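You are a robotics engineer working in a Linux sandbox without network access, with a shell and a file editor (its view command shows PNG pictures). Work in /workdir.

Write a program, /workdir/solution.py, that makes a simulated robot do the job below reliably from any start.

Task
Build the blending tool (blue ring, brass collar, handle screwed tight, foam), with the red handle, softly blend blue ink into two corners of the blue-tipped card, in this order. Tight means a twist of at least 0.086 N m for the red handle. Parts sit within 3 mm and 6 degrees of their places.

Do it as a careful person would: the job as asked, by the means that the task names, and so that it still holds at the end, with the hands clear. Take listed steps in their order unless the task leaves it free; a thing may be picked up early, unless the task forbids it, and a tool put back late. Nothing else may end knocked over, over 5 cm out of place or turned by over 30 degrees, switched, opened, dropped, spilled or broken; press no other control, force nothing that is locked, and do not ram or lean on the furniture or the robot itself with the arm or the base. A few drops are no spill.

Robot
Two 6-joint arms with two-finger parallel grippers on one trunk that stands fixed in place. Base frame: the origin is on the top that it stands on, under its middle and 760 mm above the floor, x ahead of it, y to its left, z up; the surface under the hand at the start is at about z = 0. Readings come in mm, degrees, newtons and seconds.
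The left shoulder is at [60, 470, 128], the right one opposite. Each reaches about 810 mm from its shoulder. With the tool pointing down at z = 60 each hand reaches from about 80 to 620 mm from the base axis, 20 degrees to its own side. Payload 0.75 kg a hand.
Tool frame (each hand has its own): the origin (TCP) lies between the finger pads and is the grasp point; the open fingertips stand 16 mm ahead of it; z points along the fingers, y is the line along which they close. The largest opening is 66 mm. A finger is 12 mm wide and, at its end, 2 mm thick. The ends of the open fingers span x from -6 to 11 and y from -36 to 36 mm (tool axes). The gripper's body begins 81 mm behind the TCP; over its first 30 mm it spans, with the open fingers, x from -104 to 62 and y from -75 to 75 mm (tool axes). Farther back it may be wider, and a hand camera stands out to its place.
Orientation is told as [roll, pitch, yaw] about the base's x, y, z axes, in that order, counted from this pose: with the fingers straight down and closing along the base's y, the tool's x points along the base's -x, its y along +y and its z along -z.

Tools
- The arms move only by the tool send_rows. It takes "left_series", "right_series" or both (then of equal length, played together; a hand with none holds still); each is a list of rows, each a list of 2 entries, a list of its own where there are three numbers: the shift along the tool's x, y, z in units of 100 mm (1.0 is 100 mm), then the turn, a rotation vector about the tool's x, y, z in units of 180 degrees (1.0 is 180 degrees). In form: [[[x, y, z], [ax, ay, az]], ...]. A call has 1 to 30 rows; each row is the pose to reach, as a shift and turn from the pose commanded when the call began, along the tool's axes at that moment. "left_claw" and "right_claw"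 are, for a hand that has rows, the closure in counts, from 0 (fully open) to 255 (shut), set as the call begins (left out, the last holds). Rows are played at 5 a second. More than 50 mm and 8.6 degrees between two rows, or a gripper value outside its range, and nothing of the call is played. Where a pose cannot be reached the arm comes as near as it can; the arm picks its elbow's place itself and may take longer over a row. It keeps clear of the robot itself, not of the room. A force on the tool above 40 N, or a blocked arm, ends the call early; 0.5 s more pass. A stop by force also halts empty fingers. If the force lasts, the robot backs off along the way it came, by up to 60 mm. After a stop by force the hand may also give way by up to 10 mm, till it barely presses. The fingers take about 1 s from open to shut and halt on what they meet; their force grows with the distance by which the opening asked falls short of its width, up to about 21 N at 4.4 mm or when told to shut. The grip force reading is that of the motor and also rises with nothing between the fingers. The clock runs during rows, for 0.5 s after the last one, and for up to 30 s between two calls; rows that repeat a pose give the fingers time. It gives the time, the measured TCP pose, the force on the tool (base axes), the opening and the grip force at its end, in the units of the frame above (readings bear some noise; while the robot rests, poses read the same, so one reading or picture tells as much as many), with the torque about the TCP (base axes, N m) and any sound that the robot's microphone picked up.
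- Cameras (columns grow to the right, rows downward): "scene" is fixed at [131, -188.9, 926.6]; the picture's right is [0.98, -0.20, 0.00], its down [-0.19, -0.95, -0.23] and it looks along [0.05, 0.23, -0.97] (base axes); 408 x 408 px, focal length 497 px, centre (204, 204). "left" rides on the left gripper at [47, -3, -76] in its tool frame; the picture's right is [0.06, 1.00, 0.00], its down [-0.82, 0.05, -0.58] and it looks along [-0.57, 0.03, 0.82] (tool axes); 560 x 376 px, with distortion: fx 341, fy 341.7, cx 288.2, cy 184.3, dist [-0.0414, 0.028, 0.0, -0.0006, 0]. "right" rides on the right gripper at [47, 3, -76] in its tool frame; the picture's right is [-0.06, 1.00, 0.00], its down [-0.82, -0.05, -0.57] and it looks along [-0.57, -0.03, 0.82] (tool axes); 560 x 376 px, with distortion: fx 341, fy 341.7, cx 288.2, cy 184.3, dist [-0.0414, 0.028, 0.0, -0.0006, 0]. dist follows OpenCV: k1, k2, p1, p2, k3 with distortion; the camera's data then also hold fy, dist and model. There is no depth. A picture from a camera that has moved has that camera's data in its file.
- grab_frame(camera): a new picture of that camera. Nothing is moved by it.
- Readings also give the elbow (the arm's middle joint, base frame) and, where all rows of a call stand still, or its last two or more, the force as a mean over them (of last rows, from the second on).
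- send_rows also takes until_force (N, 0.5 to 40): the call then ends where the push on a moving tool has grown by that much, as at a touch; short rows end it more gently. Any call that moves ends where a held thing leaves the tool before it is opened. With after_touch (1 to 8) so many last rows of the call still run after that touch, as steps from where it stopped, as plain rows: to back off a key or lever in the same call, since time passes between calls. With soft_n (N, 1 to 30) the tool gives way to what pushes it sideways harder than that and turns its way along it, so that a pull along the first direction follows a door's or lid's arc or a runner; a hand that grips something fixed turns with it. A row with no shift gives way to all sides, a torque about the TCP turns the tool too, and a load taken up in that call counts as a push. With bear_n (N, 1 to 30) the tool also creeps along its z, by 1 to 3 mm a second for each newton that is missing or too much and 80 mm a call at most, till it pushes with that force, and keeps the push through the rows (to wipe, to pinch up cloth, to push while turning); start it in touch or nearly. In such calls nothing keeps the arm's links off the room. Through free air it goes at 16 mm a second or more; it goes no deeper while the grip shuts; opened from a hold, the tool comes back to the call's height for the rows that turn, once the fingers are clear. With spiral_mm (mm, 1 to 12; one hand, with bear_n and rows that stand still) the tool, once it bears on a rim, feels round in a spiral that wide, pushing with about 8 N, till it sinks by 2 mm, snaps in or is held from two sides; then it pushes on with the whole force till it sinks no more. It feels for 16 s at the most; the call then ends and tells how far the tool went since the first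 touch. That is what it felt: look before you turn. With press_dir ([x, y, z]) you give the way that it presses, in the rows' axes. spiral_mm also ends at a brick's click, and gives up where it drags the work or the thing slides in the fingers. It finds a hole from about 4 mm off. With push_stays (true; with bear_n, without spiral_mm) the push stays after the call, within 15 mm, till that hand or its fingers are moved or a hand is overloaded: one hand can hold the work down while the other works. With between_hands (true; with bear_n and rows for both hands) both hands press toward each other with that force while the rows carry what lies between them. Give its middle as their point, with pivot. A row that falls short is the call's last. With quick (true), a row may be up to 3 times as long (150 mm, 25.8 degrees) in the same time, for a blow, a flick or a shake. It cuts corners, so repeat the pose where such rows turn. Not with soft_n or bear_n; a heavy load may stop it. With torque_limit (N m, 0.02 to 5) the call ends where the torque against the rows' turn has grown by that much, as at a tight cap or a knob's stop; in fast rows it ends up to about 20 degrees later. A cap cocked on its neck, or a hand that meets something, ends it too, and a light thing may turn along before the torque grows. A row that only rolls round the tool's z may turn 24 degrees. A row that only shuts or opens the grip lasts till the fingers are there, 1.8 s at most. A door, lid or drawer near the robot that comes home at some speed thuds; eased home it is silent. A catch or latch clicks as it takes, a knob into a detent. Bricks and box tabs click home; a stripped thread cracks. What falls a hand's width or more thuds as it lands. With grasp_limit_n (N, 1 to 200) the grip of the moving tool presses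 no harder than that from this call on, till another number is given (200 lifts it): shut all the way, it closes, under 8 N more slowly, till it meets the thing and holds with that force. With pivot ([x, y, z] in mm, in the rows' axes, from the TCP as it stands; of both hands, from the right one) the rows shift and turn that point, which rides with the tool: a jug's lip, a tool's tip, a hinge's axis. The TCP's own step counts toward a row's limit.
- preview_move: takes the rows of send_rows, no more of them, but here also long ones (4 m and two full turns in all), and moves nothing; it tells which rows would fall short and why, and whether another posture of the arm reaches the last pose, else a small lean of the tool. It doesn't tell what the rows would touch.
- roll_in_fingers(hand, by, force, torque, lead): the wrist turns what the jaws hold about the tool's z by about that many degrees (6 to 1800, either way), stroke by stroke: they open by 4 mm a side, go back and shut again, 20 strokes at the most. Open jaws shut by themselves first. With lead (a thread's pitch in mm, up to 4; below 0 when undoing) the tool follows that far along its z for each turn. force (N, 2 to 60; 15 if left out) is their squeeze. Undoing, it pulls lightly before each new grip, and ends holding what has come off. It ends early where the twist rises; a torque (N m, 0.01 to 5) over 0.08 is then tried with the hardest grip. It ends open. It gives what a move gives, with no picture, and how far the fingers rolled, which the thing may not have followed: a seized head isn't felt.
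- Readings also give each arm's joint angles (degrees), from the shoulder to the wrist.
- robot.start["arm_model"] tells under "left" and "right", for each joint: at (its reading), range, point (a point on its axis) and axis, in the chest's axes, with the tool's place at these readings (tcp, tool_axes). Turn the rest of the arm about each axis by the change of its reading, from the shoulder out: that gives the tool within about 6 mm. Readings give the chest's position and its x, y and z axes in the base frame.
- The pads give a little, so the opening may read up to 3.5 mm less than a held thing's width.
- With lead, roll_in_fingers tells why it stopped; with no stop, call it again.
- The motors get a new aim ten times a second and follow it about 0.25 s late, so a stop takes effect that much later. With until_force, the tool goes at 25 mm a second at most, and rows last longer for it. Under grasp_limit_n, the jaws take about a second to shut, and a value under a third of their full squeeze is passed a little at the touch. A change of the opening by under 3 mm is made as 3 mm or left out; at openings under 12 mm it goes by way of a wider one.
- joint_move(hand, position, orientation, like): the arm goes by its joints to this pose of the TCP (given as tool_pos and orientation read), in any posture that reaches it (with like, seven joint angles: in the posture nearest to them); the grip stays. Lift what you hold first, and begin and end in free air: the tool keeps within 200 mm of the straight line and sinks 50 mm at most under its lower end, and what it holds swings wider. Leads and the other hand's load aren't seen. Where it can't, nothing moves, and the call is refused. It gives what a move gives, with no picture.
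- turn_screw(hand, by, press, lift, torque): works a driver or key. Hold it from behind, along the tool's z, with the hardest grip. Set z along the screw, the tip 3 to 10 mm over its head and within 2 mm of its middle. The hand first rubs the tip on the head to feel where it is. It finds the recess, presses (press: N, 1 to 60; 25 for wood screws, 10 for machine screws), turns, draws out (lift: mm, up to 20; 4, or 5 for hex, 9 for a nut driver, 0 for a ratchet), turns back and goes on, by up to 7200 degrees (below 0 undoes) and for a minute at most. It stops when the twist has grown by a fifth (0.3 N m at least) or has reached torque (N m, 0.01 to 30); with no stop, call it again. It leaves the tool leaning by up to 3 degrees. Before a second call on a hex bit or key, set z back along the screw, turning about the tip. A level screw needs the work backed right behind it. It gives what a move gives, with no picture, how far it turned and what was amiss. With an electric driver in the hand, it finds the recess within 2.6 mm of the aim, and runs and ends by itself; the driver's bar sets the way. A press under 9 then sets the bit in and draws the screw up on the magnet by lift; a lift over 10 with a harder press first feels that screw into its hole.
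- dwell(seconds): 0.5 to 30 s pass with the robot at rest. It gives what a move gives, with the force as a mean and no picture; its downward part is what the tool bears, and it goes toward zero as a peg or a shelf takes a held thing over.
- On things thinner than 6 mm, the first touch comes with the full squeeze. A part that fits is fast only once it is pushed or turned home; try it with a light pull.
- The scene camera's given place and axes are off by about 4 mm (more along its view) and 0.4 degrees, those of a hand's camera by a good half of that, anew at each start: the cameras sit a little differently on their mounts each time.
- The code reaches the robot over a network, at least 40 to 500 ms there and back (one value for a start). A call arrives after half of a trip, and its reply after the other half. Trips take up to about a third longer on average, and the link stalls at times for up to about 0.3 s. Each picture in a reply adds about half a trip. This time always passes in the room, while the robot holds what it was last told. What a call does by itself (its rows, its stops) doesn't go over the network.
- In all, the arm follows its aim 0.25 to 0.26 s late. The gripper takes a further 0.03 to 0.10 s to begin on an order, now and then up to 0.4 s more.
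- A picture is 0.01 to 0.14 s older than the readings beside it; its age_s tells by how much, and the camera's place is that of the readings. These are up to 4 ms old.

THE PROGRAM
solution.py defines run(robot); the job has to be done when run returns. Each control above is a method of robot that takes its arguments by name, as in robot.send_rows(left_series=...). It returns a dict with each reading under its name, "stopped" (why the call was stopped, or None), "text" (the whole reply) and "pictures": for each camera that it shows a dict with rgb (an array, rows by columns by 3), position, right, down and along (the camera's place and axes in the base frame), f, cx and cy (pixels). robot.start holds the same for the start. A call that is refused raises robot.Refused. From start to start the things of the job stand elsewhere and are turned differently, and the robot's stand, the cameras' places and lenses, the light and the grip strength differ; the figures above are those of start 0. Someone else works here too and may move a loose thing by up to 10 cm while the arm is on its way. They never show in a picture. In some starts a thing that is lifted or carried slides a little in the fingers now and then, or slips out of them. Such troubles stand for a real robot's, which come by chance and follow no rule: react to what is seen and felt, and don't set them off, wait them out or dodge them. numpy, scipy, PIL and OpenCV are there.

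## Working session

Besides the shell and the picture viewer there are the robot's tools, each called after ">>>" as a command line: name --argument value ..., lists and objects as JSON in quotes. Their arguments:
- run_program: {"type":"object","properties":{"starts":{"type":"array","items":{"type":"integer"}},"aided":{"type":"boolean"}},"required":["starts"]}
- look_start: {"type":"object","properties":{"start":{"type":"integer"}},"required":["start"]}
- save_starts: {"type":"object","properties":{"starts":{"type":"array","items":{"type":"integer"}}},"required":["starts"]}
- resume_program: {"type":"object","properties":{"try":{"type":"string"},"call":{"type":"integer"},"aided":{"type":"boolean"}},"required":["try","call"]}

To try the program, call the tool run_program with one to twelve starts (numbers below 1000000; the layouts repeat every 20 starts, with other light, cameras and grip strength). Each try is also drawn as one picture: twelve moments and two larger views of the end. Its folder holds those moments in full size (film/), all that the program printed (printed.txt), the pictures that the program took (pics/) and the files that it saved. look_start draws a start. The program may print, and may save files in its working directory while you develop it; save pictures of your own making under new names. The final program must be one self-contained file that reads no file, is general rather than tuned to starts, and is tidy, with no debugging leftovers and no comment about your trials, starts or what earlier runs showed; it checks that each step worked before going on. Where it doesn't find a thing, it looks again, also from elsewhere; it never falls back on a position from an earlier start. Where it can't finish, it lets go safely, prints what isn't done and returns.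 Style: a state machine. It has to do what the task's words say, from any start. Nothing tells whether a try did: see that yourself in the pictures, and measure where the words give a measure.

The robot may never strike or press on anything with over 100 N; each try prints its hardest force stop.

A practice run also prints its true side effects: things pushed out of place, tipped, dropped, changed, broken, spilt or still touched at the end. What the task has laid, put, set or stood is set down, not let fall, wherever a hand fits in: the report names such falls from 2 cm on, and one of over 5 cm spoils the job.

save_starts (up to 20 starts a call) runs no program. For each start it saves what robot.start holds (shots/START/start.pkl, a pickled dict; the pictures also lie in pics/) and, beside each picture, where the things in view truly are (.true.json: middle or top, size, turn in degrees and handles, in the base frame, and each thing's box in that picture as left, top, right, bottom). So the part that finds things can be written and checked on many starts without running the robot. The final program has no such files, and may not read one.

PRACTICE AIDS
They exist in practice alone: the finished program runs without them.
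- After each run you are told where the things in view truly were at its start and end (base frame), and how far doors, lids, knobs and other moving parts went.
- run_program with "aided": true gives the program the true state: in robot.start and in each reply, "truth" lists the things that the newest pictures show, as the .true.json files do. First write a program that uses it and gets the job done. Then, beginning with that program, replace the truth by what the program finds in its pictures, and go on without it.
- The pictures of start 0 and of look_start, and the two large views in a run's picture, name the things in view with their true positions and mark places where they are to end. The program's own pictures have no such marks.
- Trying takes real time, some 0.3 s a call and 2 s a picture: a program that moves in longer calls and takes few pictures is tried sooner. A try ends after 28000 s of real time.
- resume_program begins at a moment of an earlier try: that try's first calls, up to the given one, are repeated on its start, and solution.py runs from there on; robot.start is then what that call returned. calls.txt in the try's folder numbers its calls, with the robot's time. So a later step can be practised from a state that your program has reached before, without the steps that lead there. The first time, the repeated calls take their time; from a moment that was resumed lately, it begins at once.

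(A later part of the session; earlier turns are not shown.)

View /workdir/tmp/a.png

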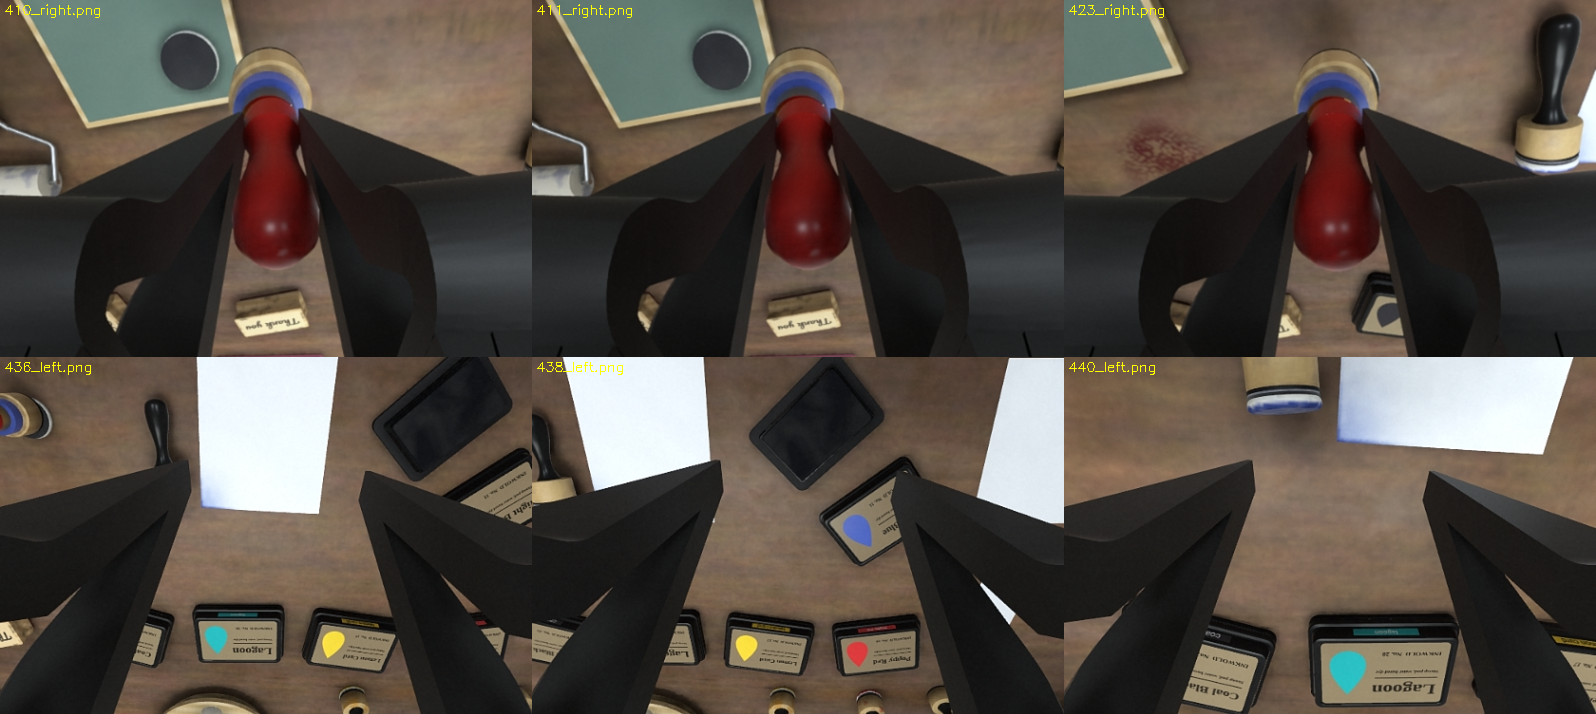

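View /workdir/tmp/b.png

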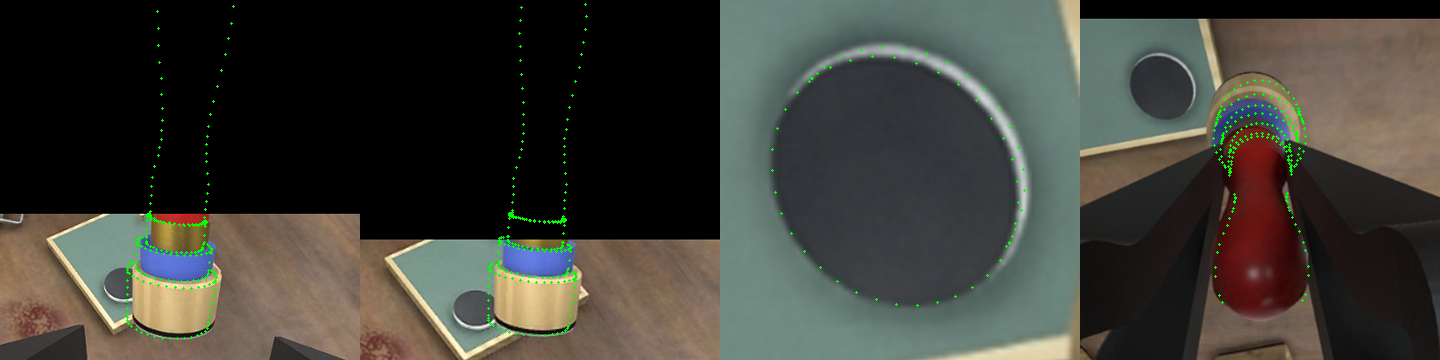

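```bash
cd /workdir; ls; wc -l src/* dev/*
```

```text
dev
pics
runs
shots
solution.py
src
start0
tmp
   119 src/10_geom.py
   216 src/20_arm.py
   227 src/30_calib.py
   175 src/40_fit.py
     9 src/45_parts.py
    30 dev/base.py
    23 dev/cam.py
    42 dev/ck.py
    16 dev/e1.py
    12 dev/e10.py
    13 dev/e11.py
    23 dev/e12.py
    44 dev/e2.py
    45 dev/e3.py
    32 dev/e4.py
    25 dev/e5.py
    20 dev/e6.py
    15 dev/e7.py
    14 dev/e8.py
    17 dev/e9.py
    82 dev/ebase.py
   163 dev/k.py
    30 dev/kin.py
    16 dev/mont.py
    19 dev/rec.py
    80 dev/reg.py
   885 dev/s.py
    28 dev/viz.py
  2420 total
```

```bash
cd /workdir; cat src/10_geom.py src/20_arm.py
```

```text
import math

import cv2
import numpy as np
from scipy.spatial.transform import Rotation

UP = np.array([0.0, 0.0, 1.0])
TOOL_DOWN = np.diag([-1.0, 1.0, -1.0])


class Trouble(Exception):
    """A step did not work; the state machine decides what comes next."""


# ---------------------------------------------------------------- geometry

def unit(v):
    v = np.asarray(v, float)
    return v / np.linalg.norm(v)


def norm(v):
    return float(np.linalg.norm(v))


def turn(w):
    """Rotation matrix of a rotation vector (radians)."""
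    return cv2.Rodrigues(np.asarray(w, float))[0]


def turn_of(R):
    """Rotation vector (radians) of a rotation matrix."""
    return Rotation.from_matrix(R).as_rotvec()


def nearest_rotation(M):
    u, _, v = np.linalg.svd(np.asarray(M, float))
    return u @ v


def heading(deg):
    return np.array([math.cos(math.radians(deg)), math.sin(math.radians(deg)), 0.0])


def bearing(v):
    return math.degrees(math.atan2(v[1], v[0]))


def angle_between(a, b):
    return math.degrees(math.acos(np.clip(unit(a) @ unit(b), -1, 1)))


def at_height(p, z):
    return np.array([p[0], p[1], z], float)


def tool_pose(yaw, lean=0.0):
    """Fingers down, camera looking toward `yaw`; a positive lean lowers the camera's side."""
    return turn(UP * math.radians(yaw)) @ turn([0, -math.radians(lean), 0]) @ TOOL_DOWN


def read_rotation(angles):
    return Rotation.from_euler("xyz", angles, degrees=True).as_matrix() @ TOOL_DOWN


def picture_axes(picture):
    return nearest_rotation(np.array([picture["right"], picture["down"], picture["along"]]).T)


def blur(image, sigma):
    return cv2.GaussianBlur(image, (0, 0), sigma)


class Camera:
    """A picture together with the place and the axes (right, down, along) it was taken from."""

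    def __init__(self, picture, p, R):
        self.picture, self.rgb, self.p, self.R = picture, picture["rgb"], p, R
        f = picture["f"]
        self.K = np.array([[f, 0, picture["cx"]], [0, picture.get("fy", f), picture["cy"]], [0, 0, 1.0]])
        self.dist = np.array(picture.get("dist", np.zeros(5)), float)

    def project(self, points):
        X = (np.asarray(points, float) - self.p) @ self.R
        depth = np.maximum(X[..., 2], 1e-3)
        x, y = np.clip(X[..., 0] / depth, -2, 2), np.clip(X[..., 1] / depth, -2, 2)
        r = x * x + y * y
        k1, k2, p1, p2, k3 = self.dist
        gain = 1 + r * (k1 + r * (k2 + r * k3))
        u = x * gain + 2 * p1 * x * y + p2 * (r + 2 * x * x)
        v = y * gain + p1 * (r + 2 * y * y) + 2 * p2 * x * y
        return np.stack([self.K[0, 0] * u + self.K[0, 2], self.K[1, 1] * v + self.K[1, 2]], -1)

    def ray(self, uv):
        uv = np.asarray(uv, float)
        flat = cv2.undistortPoints(uv.reshape(-1, 1, 2), self.K, self.dist).reshape(-1, 2)
        return (np.c_[flat, np.ones(len(flat))] @ self.R.T).reshape(uv.shape[:-1] + (3,))

    def hit(self, uv, z):
        """Where the rays through these pixels meet the level z."""
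        d = self.ray(uv)
        return self.p + d * ((z - self.p[2]) / np.minimum(d[..., 2], -1e-3))[..., None]

    def inside(self, uv, margin=0):
        h, w = self.rgb.shape[:2]
        u, v = uv[..., 0], uv[..., 1]
        return (u >= margin) & (u <= w - 1 - margin) & (v >= margin) & (v <= h - 1 - margin)

    def scale(self, point):
        """Pixels to the millimetre at that point."""
        return self.K[0, 0] / max((point - self.p) @ self.R[:, 2], 1.0)


def sample(image, uv):
    uv = np.asarray(uv, np.float32)
    grid = uv.reshape(-1, uv.shape[-2], 2)
    out = cv2.remap(image, grid[..., 0], grid[..., 1], cv2.INTER_LINEAR, borderMode=cv2.BORDER_REPLICATE)
    return out.reshape(uv.shape[:-1] + image.shape[2:])


# ---------------------------------------------------------------- the arms

class Chain:
    """The nominal kinematics of one arm."""
    JOINTS = [0, 1, 3, 4, 5, 6]

    def __init__(self, start, hand):
        model, chest = start["arm_model"][hand], np.array(start["chest position"])
        self.home = np.radians(model["at"])[self.JOINTS]
        self.limits = np.radians(model["range"])[self.JOINTS]
        self.points = np.array(model["point"])[self.JOINTS] + chest
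        self.axes = np.array([unit(model["axis"][j]) for j in self.JOINTS])
        self.tcp = np.array(model["tcp"]) + chest
        self.tool = nearest_rotation(np.array(model["tool_axes"]).T)

    def links(self, q):
        R, t, points, axes = np.eye(3), np.zeros(3), [], []
        for point, axis, angle in zip(self.points, self.axes, q - self.home):
            points.append(R @ point + t)
            axes.append(R @ axis)
            step = turn(axis * angle)
            t, R = t + R @ (point - step @ point), R @ step
        return R @ self.tcp + t, R @ self.tool, np.array(points), np.array(axes)

    def forward(self, q):
        return self.links(q)[:2]

    def jacobian(self, q):
        p, _, points, axes = self.links(q)
        return np.vstack([np.cross(axes, p - points).T, axes.T])

    def inverse(self, p, R, q):
        """Joint angles for a pose, searched from q; None if it is not reached."""
        q = np.array(q, float)
        for _ in range(40):
            now, axes_now, points, axes = self.links(q)
            error = np.r_[p - now, 200 * turn_of(R @ axes_now.T)]
            if np.abs(error).max() < 0.005:
                return q
            J = np.vstack([np.cross(axes, now - points).T, 200 * axes.T])
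            step = np.linalg.solve(J.T @ J + np.eye(6), J.T @ error)
            q += step * min(1.0, 0.3 / np.abs(step).max())
        return None


class Arm:
    """One arm, moved in true coordinates.

    `error` holds what the calibration found: the shift and turn of the arm's foot, the zero
    of each joint, and the shift and turn of the camera on its mount. Friction lets a joint
    trail its aim, so the aim is set ahead by the lag that the joint showed in that direction.
    """
    PLAY = np.radians([0.15, 0.8, 0.35, 0.18, 0.2, 0.2])
    ERROR_SPREAD = np.r_[10, 10, 3, np.radians([0.5, 0.5, 0.5, 1, 1, 1.5, 3, 3, 4]),
                         2, 2, 2, np.radians([0.3, 0.3, 0.3])]

    def __init__(self, robot, hand):
        self.robot, self.hand = robot, hand
        self.side = 1 if hand == "left" else -1
        self.chain = Chain(robot.start, hand)
        self.shoulder = self.chain.points[1]
        self.error = np.zeros(18)
        self.q = self.chain.home.copy()
        self.read(robot.start)
        self.aim = self.q.copy()
        self.lag = np.array([-self.PLAY, self.PLAY])
        picture = robot.start["pictures"][hand]
        p, R = self.chain.forward(self.q)
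        self.mount = R.T @ (picture["position"] - p), R.T @ picture_axes(picture)

    def read(self, reply):
        self.reply = reply
        rough = np.radians(reply[self.hand + "_joint angles"])[Chain.JOINTS]
        q = self.chain.inverse(np.array(reply[self.hand + "_tool_pos"]),
                               read_rotation(reply[self.hand + "_orientation"]), rough)
        self.q = rough if q is None or np.abs(q - rough).max() > 0.01 else q
        self.width = reply[self.hand + "_width"]

    def snap(self):
        """A picture of the hand's camera; its place also tells where the joints have come to rest."""
        picture = self.robot.grab_frame(camera=self.hand)["pictures"][self.hand]
        R = picture_axes(picture) @ self.mount[1].T
        q = self.chain.inverse(picture["position"] - R @ self.mount[0], R, self.q)
        self.q = self.q if q is None else q
        return picture

    def pose(self, q=None, error=None):
        """The true place and axes of the tool."""
        error = self.error if error is None else error
        p, R = self.chain.forward((self.q if q is None else q) + error[6:12])
        foot, lean = self.chain.points[0], turn(error[3:6])
        return lean @ (p - foot) + foot + error[:3], lean @ R

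    def camera_pose(self, q, error=None):
        error = self.error if error is None else error
        p, R = self.pose(q, error)
        return p + R @ (self.mount[0] + error[12:15]), R @ turn(error[15:]) @ self.mount[1]

    def solve(self, p, R, near):
        """Joint readings at which the tool truly has that pose, or None."""
        foot, lean = self.chain.points[0], turn(self.error[3:6])
        q = self.chain.inverse(lean.T @ (p - foot - self.error[:3]) + foot, lean.T @ R, near + self.error[6:12])
        return None if q is None else q - self.error[6:12]

    def leeway(self, q):
        """Degrees from the nearest joint limit; a stretched elbow counts as one."""
        limits = self.chain.limits
        return math.degrees(min((q - limits[:, 0]).min(), (limits[:, 1] - q).min(), q[2] - math.radians(14)))

    def posture(self, p, R):
        """The joint readings for a pose with the elbow up and the wrist unflipped, or None."""
        away = at_height(p - 200 * R[:, 2] - self.shoulder, 0)
        swing = math.radians(bearing(away)) * self.chain.axes[0][2]
        q = np.array([swing, 0.0, math.radians(90), 0.0, math.radians(90), 0.0])
        _, upright, _, axes = self.chain.links(q)
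        tipped = turn(np.cross(upright[:, 2], R[:, 2])) @ upright
        q[5] = turn_of(R @ tipped.T) @ axes[5]
        q = self.solve(p, R, q)
        if q is None:
            return None
        q[5] = (q[5] + math.pi) % (2 * math.pi) - math.pi
        return q if self.leeway(q) > 3 and q[4] > math.radians(8) else None

    def line(self, p, R, step=30.0, degrees=7.0, start=None):
        """Joint waypoints along a straight line to a pose; the wrist rolls the way its range allows."""
        q = self.q if start is None else start
        p0, R0 = self.pose(q)
        goal = self.posture(p, R)
        if goal is None:
            raise Trouble(f"the {self.hand} hand cannot reach {np.round(p)}")
        roll = goal[5] - q[5]
        unrolled = self.pose(goal - np.eye(6)[5] * roll)[1]
        w = turn_of(unrolled @ R0.T)
        spin = turn_of(unrolled.T @ self.pose(goal - np.eye(6)[5] * roll + np.eye(6)[5] * 0.1)[1]) * 10 * roll
        total = max(norm(w + R0 @ spin), norm(w + R @ spin))
        n = max(1, math.ceil(max(norm(p - p0) / step, math.degrees(total) / degrees)))
        path = []
        for k in range(1, n + 1):
            q = self.solve(p0 + (p - p0) * k / n, turn(w * k / n) @ R0 @ turn(spin * k / n), q)
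            if q is None or self.leeway(q) < 1.5:
                raise Trouble(f"the {self.hand} hand has no way to {np.round(p)}")
            path.append(q)
        return path

    def send(self, aims, rest=3, **options):
        """Play joint aims as rows, splitting steps that are too long for one row."""
        fine, last = [], self.aim
        for aim in aims:
            (p0, R0), (p1, R1) = self.chain.forward(last), self.chain.forward(aim)
            swing = max(norm(turn_of(R0.T @ R1)), abs(aim[5] - last[5]) - np.abs(aim - last)[:5].sum())
            n = math.ceil(max(norm(p1 - p0) / 46, math.degrees(swing) / 8.2, 1))
            fine += [last + (aim - last) * k / n for k in range(1, n + 1)]
            last = aim
        fine += [last] * rest
        for first in range(0, len(fine), 20):
            p0, R0 = self.chain.forward(self.aim)
            poses = [self.chain.forward(aim) for aim in fine[first:first + 20]]
            rows = [[(R0.T @ (p - p0) / 100).tolist(), (turn_of(R0.T @ R) / math.pi).tolist()] for p, R in poses]
            self.read(self.robot.send_rows(**{self.hand + "_series": rows}, **options))
            self.aim = fine[first:first + 20][-1].copy()
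            if self.reply["stopped"]:
                self.aim = self.q.copy()
                raise Trouble(f"the {self.hand} hand was stopped: {self.reply['stopped']}")

    def follow(self, path, free=True, rest=3):
        """Run along joint waypoints, leading each joint by its lag."""
        aims, last, lead, way = [], self.q, self.aim - self.q, np.zeros(6)
        for q in path:
            step = q - last
            way = np.where(np.abs(step) > 3e-4, np.sign(step), way)
            lead = np.where(way > 0, self.lag[1], np.where(way < 0, self.lag[0], lead))
            aims.append(q + lead)
            last = q
        before = self.q
        self.send(aims, rest)
        if free:
            self.learn_lag(way, self.q - before)

    def learn_lag(self, way, moved):
        seen = self.aim - self.q
        for j in np.nonzero((way != 0) & (np.abs(moved) > 0.002))[0]:
            k = int(way[j] > 0)
            change = np.clip(seen[j] - self.lag[k, j], -0.01, 0.01)
            self.lag[k, j] += 0.4 * change
            self.lag[1 - k, j] += 0.1 * change

    def move(self, p, R, step=30.0, degrees=7.0):
        self.follow(self.line(np.asarray(p, float), R, step, degrees))

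    def miss(self, p, R, point=np.zeros(3)):
        """By how much a point of the tool misses its goal: sideways, in height, and in degrees."""
        now, axes = self.pose()
        d = now + axes @ point - p - R @ point
        return norm(d[:2]), d[2], math.degrees(norm(turn_of(axes @ R.T)))

    def settle(self, p, R, side=0.5, height=1.0, point=np.zeros(3), tries=10):
        """Nudge the joints till the tool's point is within these millimetres of its goal."""
        goal = self.solve(np.asarray(p, float), R, self.q)
        for _ in range(tries):
            lateral, vertical, degrees = self.miss(p, R, point)
            if goal is None or (lateral <= side and abs(vertical) <= height and degrees < 1.0):
                break
            want = goal - self.q
            lever = np.maximum(np.linalg.norm(self.chain.jacobian(self.q)[:3], axis=0), 30)
            act = np.abs(want) * lever > 0.4 * side
            lead = self.aim - self.q
            middle, half = self.lag.mean(0), 0.4 * (self.lag[1] - self.lag[0])
            lead = np.where(want > 0, np.maximum(lead, middle + half), np.minimum(lead, middle - half))
            self.send([np.where(act, goal + lead, self.aim)])
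        lateral, vertical, _ = self.miss(p, R, point)
        return lateral <= side and abs(vertical) <= height

    def claw(self, counts, rest=4, **options):
        self.send([self.aim], rest, **{self.hand + "_claw": int(counts)}, **options)
```

```bash
cd /workdir; cat src/30_calib.py src/40_fit.py src/45_parts.py
```

```text
# ---------------------------------------------------------------- calibration on the table's grain

CELL, GRID_ORIGIN, GRID_SHAPE = 1.5, np.array([20.0, -480.0]), (720, 380)


def table_colour(rgb):
    """Median log colour of the bare top: brightness, red over green, green over blue."""
    c = log_colour(blur(rgb.astype(np.float32), 1.0))[::3, ::3].reshape(-1, 3)
    brown = (c[:, 0] > 3.7) & (c[:, 0] < 5.2) & (c[:, 1] > 0.05) & (c[:, 1] < 0.55) & (np.abs(c[:, 2] - 0.22) < 0.28)
    return np.median(c[brown], 0) if brown.sum() > 50 else np.array([4.5, 0.25, 0.2])


def log_colour(rgb):
    g = np.log(rgb + 4.0)
    return np.stack([g.mean(-1), g[..., 0] - g[..., 1], g[..., 1] - g[..., 2]], -1)


class Grain:
    """The bare table top in one picture, seen from above and reduced to its fine pattern."""

    def __init__(self, camera):
        self.camera = camera
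        rows, cols = np.mgrid[:GRID_SHAPE[0], :GRID_SHAPE[1]]
        points = np.stack([GRID_ORIGIN[0] + CELL * cols, GRID_ORIGIN[1] + CELL * rows, 0.0 * rows], -1)
        self.pattern = np.zeros(GRID_SHAPE + (3,), np.float32)
        self.bare = np.zeros(GRID_SHAPE, np.float32)
        ys, xs = np.nonzero(self.shown(points[::8, ::8])[0])
        if len(ys):
            part = np.s_[max(8 * ys.min() - 8, 0):8 * ys.max() + 8, max(8 * xs.min() - 8, 0):8 * xs.max() + 8]
            self.pattern[part], self.bare[part] = self.extract(points[part])

    def shown(self, points):
        d = points - self.camera.p
        distance = np.linalg.norm(d, axis=-1)
        uv = self.camera.project(points)
        steep = (d @ self.camera.R[:, 2] > 0.4 * distance) & (self.camera.p[2] > 0.42 * distance)
        return self.camera.inside(uv, 3) & steep, uv, distance

    def extract(self, points):
        shown, uv, distance = self.shown(points)
        image = self.camera.rgb.astype(np.float32)
        top, pixels = sample(image, uv), CELL * self.camera.K[0, 0] / distance
        for limit, sigma in ((1.5, 0.9), (3.0, 1.8)):
            top = np.where((pixels > limit)[..., None], sample(blur(image, sigma), uv), top)
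        colour = log_colour(top).astype(np.float32)
        smooth = blur(colour, 0.8)
        bare = shown & (np.abs(smooth - table_colour(self.camera.rgb)) < [0.5, 0.15, 0.16]).all(-1)
        weight = bare.astype(np.float32)
        bare &= np.abs(smooth[..., 0] - blur(smooth[..., 0] * weight, 10) / (blur(weight, 10) + 1e-3)) < 0.25
        weight = cv2.erode(bare.astype(np.float32), np.ones((5, 5)))
        colour *= weight[..., None] * np.float32([1.0, 1.5, 1.2])
        fine, coarse = (blur(colour, s) / (blur(weight, s)[..., None] + 1e-3) for s in (1.1, 4.0))
        pattern = (fine - coarse) * weight[..., None]
        power = blur((pattern ** 2).sum(-1), 8) / (blur(weight, 8) + 1e-3)
        return pattern / np.sqrt(power + 1e-5)[..., None], weight

    def match(self, other, half, reach, most=90):
        """Pairs of table points, in this view and the other, that show the same patch of grain."""
        n, pairs = half + reach, []
        box = (2 * half + 1,) * 2
        good = (cv2.blur(self.bare, box) > 0.55) & (cv2.blur(other.bare, box) > 0.5)
        good[:n], good[-n - 1:], good[:, :n], good[:, -n - 1:] = False, False, False, False
        step = max(9, int(math.sqrt(good.sum() / most)))
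        power = (other.pattern ** 2).sum(-1)
        offsets = np.mgrid[-half:half + 1, -half:half + 1][::-1]
        for y, x in np.argwhere(good[::step, ::step]) * step:
            near, wide = np.s_[y - half:y + half + 1, x - half:x + half + 1], np.s_[y - n:y + n + 1, x - n:x + n + 1]
            own = (self.pattern[near] ** 2).sum() + 1e-6
            score = cv2.matchTemplate(other.pattern[wide], self.pattern[near], cv2.TM_CCORR)
            score /= np.sqrt(own * np.maximum(cv2.matchTemplate(power[wide], self.bare[near], cv2.TM_CCORR), own / 2))
            _, best, _, (i, j) = cv2.minMaxLoc(score)
            if best < 0.3 or not (0 < i < 2 * reach and 0 < j < 2 * reach):
                continue
            shift = np.array([i + peak_offset(*score[j, i - 1:i + 2]), j + peak_offset(*score[j - 1:j + 2, i])]) - reach
            middle = np.array([x, y]) + (offsets * self.bare[near]).sum((1, 2)) / self.bare[near].sum()
            pairs.append(np.r_[GRID_ORIGIN + CELL * middle, 0, GRID_ORIGIN + CELL * (middle + shift), 0])
        return np.array(pairs).reshape(-1, 2, 3)

    def rays(self, points):
        return (points - self.camera.p) @ self.camera.R


def peak_offset(before, peak, after):
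    return 0.5 * (before - after) / np.minimum(before - 2 * peak + after, -1e-9)


class View:
    """A picture of the calibration, with the joint readings that belong to it."""

    def __init__(self, picture, arm=None, q=None):
        self.picture, self.arm, self.q, self.grain = picture, arm, q, None


class Calibration:
    """Fits the errors of both arms and of the scene camera so that all views agree on the table's grain."""
    SCENE_SPREAD = np.r_[4, 4, 6, np.radians([0.4, 0.4, 0.4])]

    def __init__(self, arms, scene_picture):
        self.arms, self.scene_error = arms, np.zeros(6)
        self.spread = np.r_[Arm.ERROR_SPREAD, Arm.ERROR_SPREAD, self.SCENE_SPREAD]
        self.views, self.links, self.information = [View(scene_picture)], [], np.eye(42)

    def state(self):
        return np.r_[self.arms[0].error, self.arms[1].error, self.scene_error] / self.spread

    def adopt(self, state):
        self.arms[0].error, self.arms[1].error, self.scene_error = np.split(state * self.spread, [18, 36])

    def columns(self, view):
        return range(36, 42) if view.arm is None else range(18) if view.arm is self.arms[0] else range(18, 36)

    def place(self, view, state):
        error = (state * self.spread)[self.columns(view)]
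        if view.arm is not None:
            return view.arm.camera_pose(view.q, error)
        return view.picture["position"] + error[:3], turn(error[3:]) @ picture_axes(view.picture)

    def camera(self, view):
        return Camera(view.picture, *self.place(view, self.state()))

    def grain(self, view):
        camera = self.camera(view)
        old = view.grain and view.grain.camera
        if not old or norm(old.p - camera.p) + camera.p[2] * norm(turn_of(old.R @ camera.R.T)) > 2.5:
            view.grain = Grain(camera)
        return view.grain

    def sensitivity(self, view, state):
        """A view's place and axes, and how they change with the state."""
        p, R = self.place(view, state)
        change = np.zeros((6, 42))
        for k in self.columns(view):
            p1, R1 = self.place(view, state + 1e-3 * np.eye(42)[k])
            D = R1 @ R.T
            change[:, k] = np.r_[p1 - p, D[2, 1], D[0, 2], D[1, 0]] * 1e3
        return p, R, change

    @staticmethod
    def ground(rays, p, R, change):
        """Where rays meet the table, and how that changes with the state."""
        d = rays @ R.T
        d *= -p[2] / d[:, 2:]
        slide = np.eye(3)[:2] - (d[:, :2] / d[:, 2:])[:, :, None] * UP
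        swing = np.cross(np.eye(3)[None], d[:, None]).transpose(0, 2, 1)
        return (p + d)[:, :2], slide @ change[:3] + slide @ swing @ change[3:]

    def gaps(self, link, places):
        (a, Ja), (b, Jb) = (self.ground(rays, *places[id(view)]) for view, rays in link)
        return a - b, Ja - Jb

    def fit(self, tolerance, rounds=3):
        state = self.state()
        for _ in range(rounds):
            places = {id(view): self.sensitivity(view, state) for view in self.views}
            H, g = np.eye(42), state.copy()
            for link in self.links:
                gap, J = self.gaps(link, places)
                noise = 0.9 if link[1][0].arm is None else 0.45
                weight = np.repeat((1 + (gap ** 2).sum(1) / tolerance ** 2) ** -2.0, 2) / noise ** 2
                weight *= min(0.3, 15 / len(gap))
                J = J.reshape(-1, 42)
                H, g = H + J.T @ (J * weight[:, None]), g + J.T @ (weight * gap.ravel())
            state = state - np.linalg.solve(H, g)
            self.information = H
        self.adopt(state)

    def consensus(self, links):
        """Shift the state to where most of these rough matches agree."""
        state = self.state()
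        places = {id(view): self.sensitivity(view, state) for view in self.views}
        gap, J = (np.concatenate(part) for part in zip(*(self.gaps(link, places) for link in links)))
        spread = np.linalg.inv(self.information)
        rng, best = np.random.default_rng(0), (-1e9, None)
        for _ in range(500):
            chosen = rng.choice(len(gap), 3, replace=False)
            A = J[chosen].reshape(6, 42)
            step = -spread @ A.T @ np.linalg.solve(A @ spread @ A.T + 3 * np.eye(6), gap[chosen].ravel())
            score = np.exp(-((gap + J @ step) ** 2).sum(1) / 15).sum() - 0.05 * step @ self.information @ step
            if score > best[0]:
                best = score, step
        self.adopt(state + best[1])

    def doubt(self, view):
        """How far, in mm, the table may lie from where the present state puts it in this view."""
        p, R, change = self.sensitivity(view, self.state())
        rays = np.array([[-0.5, -0.4, 1], [0.5, -0.4, 1], [0, 0.1, 1]])
        scene = self.sensitivity(self.views[0], self.state())
        spots, J = self.ground(rays, p, R, change)
        J = J - self.ground((np.c_[spots, np.zeros(3)] - scene[0]) @ scene[1], *scene)[1]
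        J = J.reshape(-1, 42)
        return math.sqrt(np.diag(J @ np.linalg.solve(self.information, J.T)).max())

    def add(self, view):
        """Take a hand's view into the fit; returns the number of matches that agree."""
        own = self.grain(view)
        overlap = [(own.bare * self.grain(other).bare).sum() for other in self.views]
        order = [k for k in np.argsort(overlap)[::-1] if k > 0]
        foreign = [k for k in order if self.views[k].arm is not view.arm]
        partners = [self.views[k] for k in dict.fromkeys([0] + order[:2] + foreign[:1]) if overlap[k] > 1500]
        doubt, kept, before = self.doubt(view), list(self.links), self.state()
        self.views.append(view)
        stages = [(16, 30, 5.0)] * (doubt > 3.5) + [(14, 9, 2.0)] * (doubt > 0.8) + [(12, 4, 0.9)]
        for half, reach, tolerance in stages:
            links = []
            for other in partners:
                own, theirs = self.grain(view), self.grain(other)
                pairs = own.match(theirs, half, reach)
                if len(pairs) >= 6:
                    links.append(((view, own.rays(pairs[:, 0])), (other, theirs.rays(pairs[:, 1]))))
            if not links:
                break
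            if reach > 4:
                self.consensus(links)
            self.links = kept + links
            self.fit(tolerance)
        places = {id(other): self.sensitivity(other, self.state()) for other in partners + [view]}
        gaps = np.concatenate([np.linalg.norm(self.gaps(link, places)[0], axis=1) for link in links] + [[]])
        agreeing = int((gaps < 1.2).sum())
        if agreeing < max(12, 0.5 * len(gaps)):
            self.views.pop()
            self.links = kept
            self.adopt(before)
            self.fit(0.9, 1)
            return 0
        return agreeing


# ---------------------------------------------------------------- fitting turned parts to pictures

class Shape:
    """A turned part: its outline from foot to top, and the circles that show as edges, as (height, radius)."""

    def __init__(self, outline, rims):
        self.outline, self.rims = np.array(outline, float), rims
        self.radius, self.height = self.outline[:, 1].max(), self.outline[-1, 0]

    def pierced(self, points, ways, axis):
        """Which rays, from points counted from the foot, run through the part."""
        spots = points[:, None] + np.geomspace(1.0, 90.0, 22)[:, None] * ways[:, None]
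        h = spots @ axis
        r = np.sqrt(np.maximum((spots ** 2).sum(-1) - h * h, 0))
        below, above = (np.interp(h + d, *self.outline.T, left=0, right=0) for d in (-0.15, 0.15))
        return (r < np.minimum(below, above) - 0.2).any(1)

    def contour(self, fit, eye, silhouette=False):
        """Points of the edges seen from the eye, the way each runs, and the way out of the part."""
        axis, view = fit.axis, eye - fit.foot
        across = view - (view @ axis) * axis
        reach = max(norm(across), 1e-6)
        e1 = across / reach if reach > 1e-6 else unit(np.cross(axis, [0.6, 0.8, 0]))
        e2 = np.cross(axis, e1)
        points, runs, outs = [], [], []
        for height, radius in self.rims:
            count = 36 if radius > 5 else 12
            phi = (np.arange(count) + 0.5) * 2 * math.pi / count
            radial = np.outer(np.cos(phi), e1) + np.outer(np.sin(phi), e2)
            points.append(height * axis + radius * radial)
            runs.append(np.cross(axis, radial))
            outs.append(radial + (axis if height else -axis))
        for (h0, r0), (h1, r1) in zip(self.outline[:-1], self.outline[1:]):
            length = math.hypot(h1 - h0, r1 - r0)
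            n_radial, n_axial = (h1 - h0) / length, (r0 - r1) / length
            count = max(1, round(length / 2.5)) if n_radial > 0.1 else 0
            for t in (np.arange(count) + 0.5) / max(count, 1):
                h, r = h0 + t * (h1 - h0), r0 + t * (r1 - r0)
                cos = (r * n_radial - n_axial * (view @ axis - h)) / (n_radial * reach)
                if abs(cos) < 0.98:
                    radial = cos * e1 + np.outer([1, -1], math.sqrt(1 - cos * cos) * e2)
                    normal = n_radial * radial + n_axial * axis
                    points.append(h * axis + r * radial)
                    runs.append(np.cross(normal, (view - points[-1]) / norm(view)))
                    outs.append(normal)
        points, runs, outs = np.concatenate(points), np.concatenate(runs), np.concatenate(outs)
        ways = (view - points) / np.linalg.norm(view - points, axis=1, keepdims=True)
        seen = ~self.pierced(points, ways, axis)
        if silhouette:
            seen &= ~self.pierced(points, -ways, axis)
        return fit.foot + points[seen], runs[seen], outs[seen]

    def under(self, other, seat):
        """The shape of this part with another one sitting on it at the height `seat`."""
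        top = seat + other.height
        outline = [p for p in self.outline if p[0] < seat] + [(seat, self.outline[self.outline[:, 0] == seat, 1].max())]
        outline += list(other.outline + [seat, 0])
        if self.height > top:
            outline += [(top, np.interp(top, *self.outline.T))] + [p for p in self.outline if p[0] > top]
        return Shape(outline, self.rims + [(h + seat, r) for h, r in other.rims])


def washer(radius, height, hole=0.0):
    holes = [(0, hole), (height, hole)] if hole else []
    return Shape([(0, radius), (height, radius)], [(0, radius), (height, radius)] + holes)


class Shot(Camera):
    """A hand camera's picture; knows which of its pixels the fingers hide."""

    def __init__(self, picture, arm, q, width):
        super().__init__(picture, *arm.camera_pose(q))
        self.tool, self.width = arm.pose(q), width
        self.prepare()

    def prepare(self):
        width = self.width
        self.image = blur(self.rgb.astype(np.float32), 0.7)
        self.free = np.ones(self.rgb.shape[:2], np.uint8)
        p, R = self.tool
        for side in (-1, 1):
            corners = [(x, side * (width / 2 + y), z) for z, xs, ys in
                       ((17.5, (-4.5, 9.5), (-0.5, 3.5)), (-8, (-14, 15), (0, 16)), (-35, (-25, 20), (0, 28)))
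                       for x in xs for y in ys]
            outline = cv2.convexHull(self.project(p + np.array(corners) @ R.T).astype(np.int32))
            cv2.fillConvexPoly(self.free, outline, 0)
        self.free = cv2.erode(self.free, np.ones((5, 5))).astype(np.float32)
        self.maps = {}


class Fit:
    """Where a part lies: the middle of its foot, its axis, and the share of its edges that the pictures confirm."""

    def __init__(self, foot, axis=UP, support=0.0):
        self.foot, self.axis, self.support = np.array(foot, float), unit(axis), support

    def at(self, height):
        return self.foot + height * self.axis

    @property
    def tilt(self):
        return angle_between(self.axis, UP * (1 if self.axis[2] >= 0 else -1))


def edge_offsets(shot, shape, fit, window, likeness=None):
    """For each contour point in view: its image normal and how many pixels off the picture's edge lies."""
    points, runs, outs = shape.contour(fit, shot.p, likeness is not None)
    uv = shot.project(points)
    along = shot.project(points + 0.1 * runs) - uv
    normal = np.stack([along[:, 1], -along[:, 0]], -1) / (np.linalg.norm(along, axis=1, keepdims=True) + 1e-9)
    normal *= np.where(((shot.project(points + 0.1 * outs) - uv) * normal).sum(1) < 0, -1, 1)[:, None]
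    steps = np.arange(-window - 1.5, window + 1.6, 0.5)
    lines = uv[:, None] + steps[:, None] * normal[:, None]
    seen = shot.inside(uv, 3) & (sample(shot.free, uv[None])[0] > 0.5)
    if not seen.any():
        return points[:0], normal[:0], np.zeros(0), np.zeros(0), len(points)
    lines = lines[seen]
    if likeness is None:
        profile = sample(shot.image, lines)
        slope = np.linalg.norm(profile[:, 2:] - profile[:, :-2], axis=-1) / (6 + 0.03 * profile[:, 1:-1].sum(-1) / 3)
    else:
        profile = sample(likeness, lines)
        slope = np.maximum(profile[:, :-2] - profile[:, 2:], 0) / 0.1
    slope *= sample(shot.free, lines)[:, 1:-1]
    steps = steps[1:-1]
    peaks = (slope[:, 1:-1] >= slope[:, :-2]) & (slope[:, 1:-1] > slope[:, 2:])
    best = 1 + np.argmax(peaks * np.sqrt(slope[:, 1:-1]) * np.exp(-0.7 * (steps[1:-1] / window) ** 2), axis=1)
    k = np.arange(len(best))
    offset = steps[best] + 0.5 * np.clip(peak_offset(slope[k, best - 1], slope[k, best], slope[k, best + 1]), -1, 1)
    return points[seen], normal[seen], offset, np.clip(slope[k, best] - 0.3, 0, 1) * peaks[k, best - 1], len(points)


def refine(shots, shape, fit, windows, likeness=None, spread=(10, 10, 10, 30)):
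    """Move a fit onto the edges in the shots; `spread` is how far (mm, degrees) it may stray from the start."""
    start, fit = fit, Fit(fit.foot, fit.axis)
    prior = 1 / np.r_[spread[:3], [math.radians(spread[3])] * 3] ** 2
    for window in windows:
        H = np.diag(prior)
        g = prior * np.r_[start.foot - fit.foot, np.cross(fit.axis, start.axis)]
        agree, seen, total = 0.0, 0, 0
        for shot in shots:
            pixels = max(2.0, window * shot.scale(fit.foot))
            points, normal, offset, strength, count = edge_offsets(
                shot, shape, fit, pixels, likeness and likeness(shot))
            total += count
            if not len(points):
                continue
            uv = shot.project(points)
            shift = np.stack([((shot.project(points + 0.1 * e) - uv) * normal).sum(1) * 10 for e in np.eye(3)], -1)
            J = np.c_[shift, np.cross(points - fit.foot, shift)]
            weight = strength / (1 + (offset / (0.35 * pixels)) ** 2) / max(1.0, 0.3 * pixels) ** 2
            H, g = H + J.T @ (J * weight[:, None]), g + J.T @ (weight * offset)
            agree += (strength * np.exp(-0.5 * (offset / (0.5 + 0.25 * shot.scale(fit.foot))) ** 2)).sum()
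            seen += len(points)
        step = np.linalg.solve(H, g)
        fit = Fit(fit.foot + step[:3], turn(step[3:]) @ fit.axis, agree / max(seen, 0.6 * total, 1))
    return fit



def scan(shot, shape, fit, reach):
    """Slide a fit sideways, by up to `reach` mm, to where its contour lies best on the picture's edges."""
    points, runs, _ = shape.contour(fit, shot.p)
    uv = shot.project(points)
    along = shot.project(points + 0.1 * runs) - uv
    normal = np.stack([along[:, 1], -along[:, 0]], -1) / (np.linalg.norm(along, axis=1, keepdims=True) + 1e-9)
    step = max(0.8, 1.0 / shot.scale(fit.foot))
    ticks = np.arange(-(reach // step), reach // step + 1) * step
    shifts = np.array([(x, y, 0.0) for x in ticks for y in ticks if math.hypot(x, y) <= reach])
    spots = shot.project(points + shifts[:, None])
    inner, outer = (sample(shot.image, spots + side * 1.2 * normal) for side in (-1, 1))
    slope = np.linalg.norm(outer - inner, axis=-1) / (12 + 0.02 * (outer + inner).sum(-1))
    score = (np.minimum(slope, 1) * sample(shot.free, spots) * shot.inside(spots, 2)).mean(1)
    return Fit(fit.foot + shifts[np.argmax(score)], fit.axis, score.max())

# ---------------------------------------------------------------- the parts

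RING = washer(12.5, 8, 2.7)
COLLAR = washer(9.5, 8, 2.6)
FOAM = washer(15.4, 5.6)
HEAD = Shape([(0, 15.4), (18, 15.6), (19, 14.4), (19, 2.5), (42, 2.5), (43, 1.6)], [(0, 15.4), (18, 15.6), (43, 1.6)])
HANDLE = Shape([(0, 8.6), (11.5, 8.6), (15, 7.3), (19, 6.6), (23, 6.45), (28, 6.8), (34, 7.7), (40, 8.7),
                (45, 9.15), (50, 8.7), (53.5, 7.2), (55.3, 5), (56, 2)], [(0, 8.6)])
```

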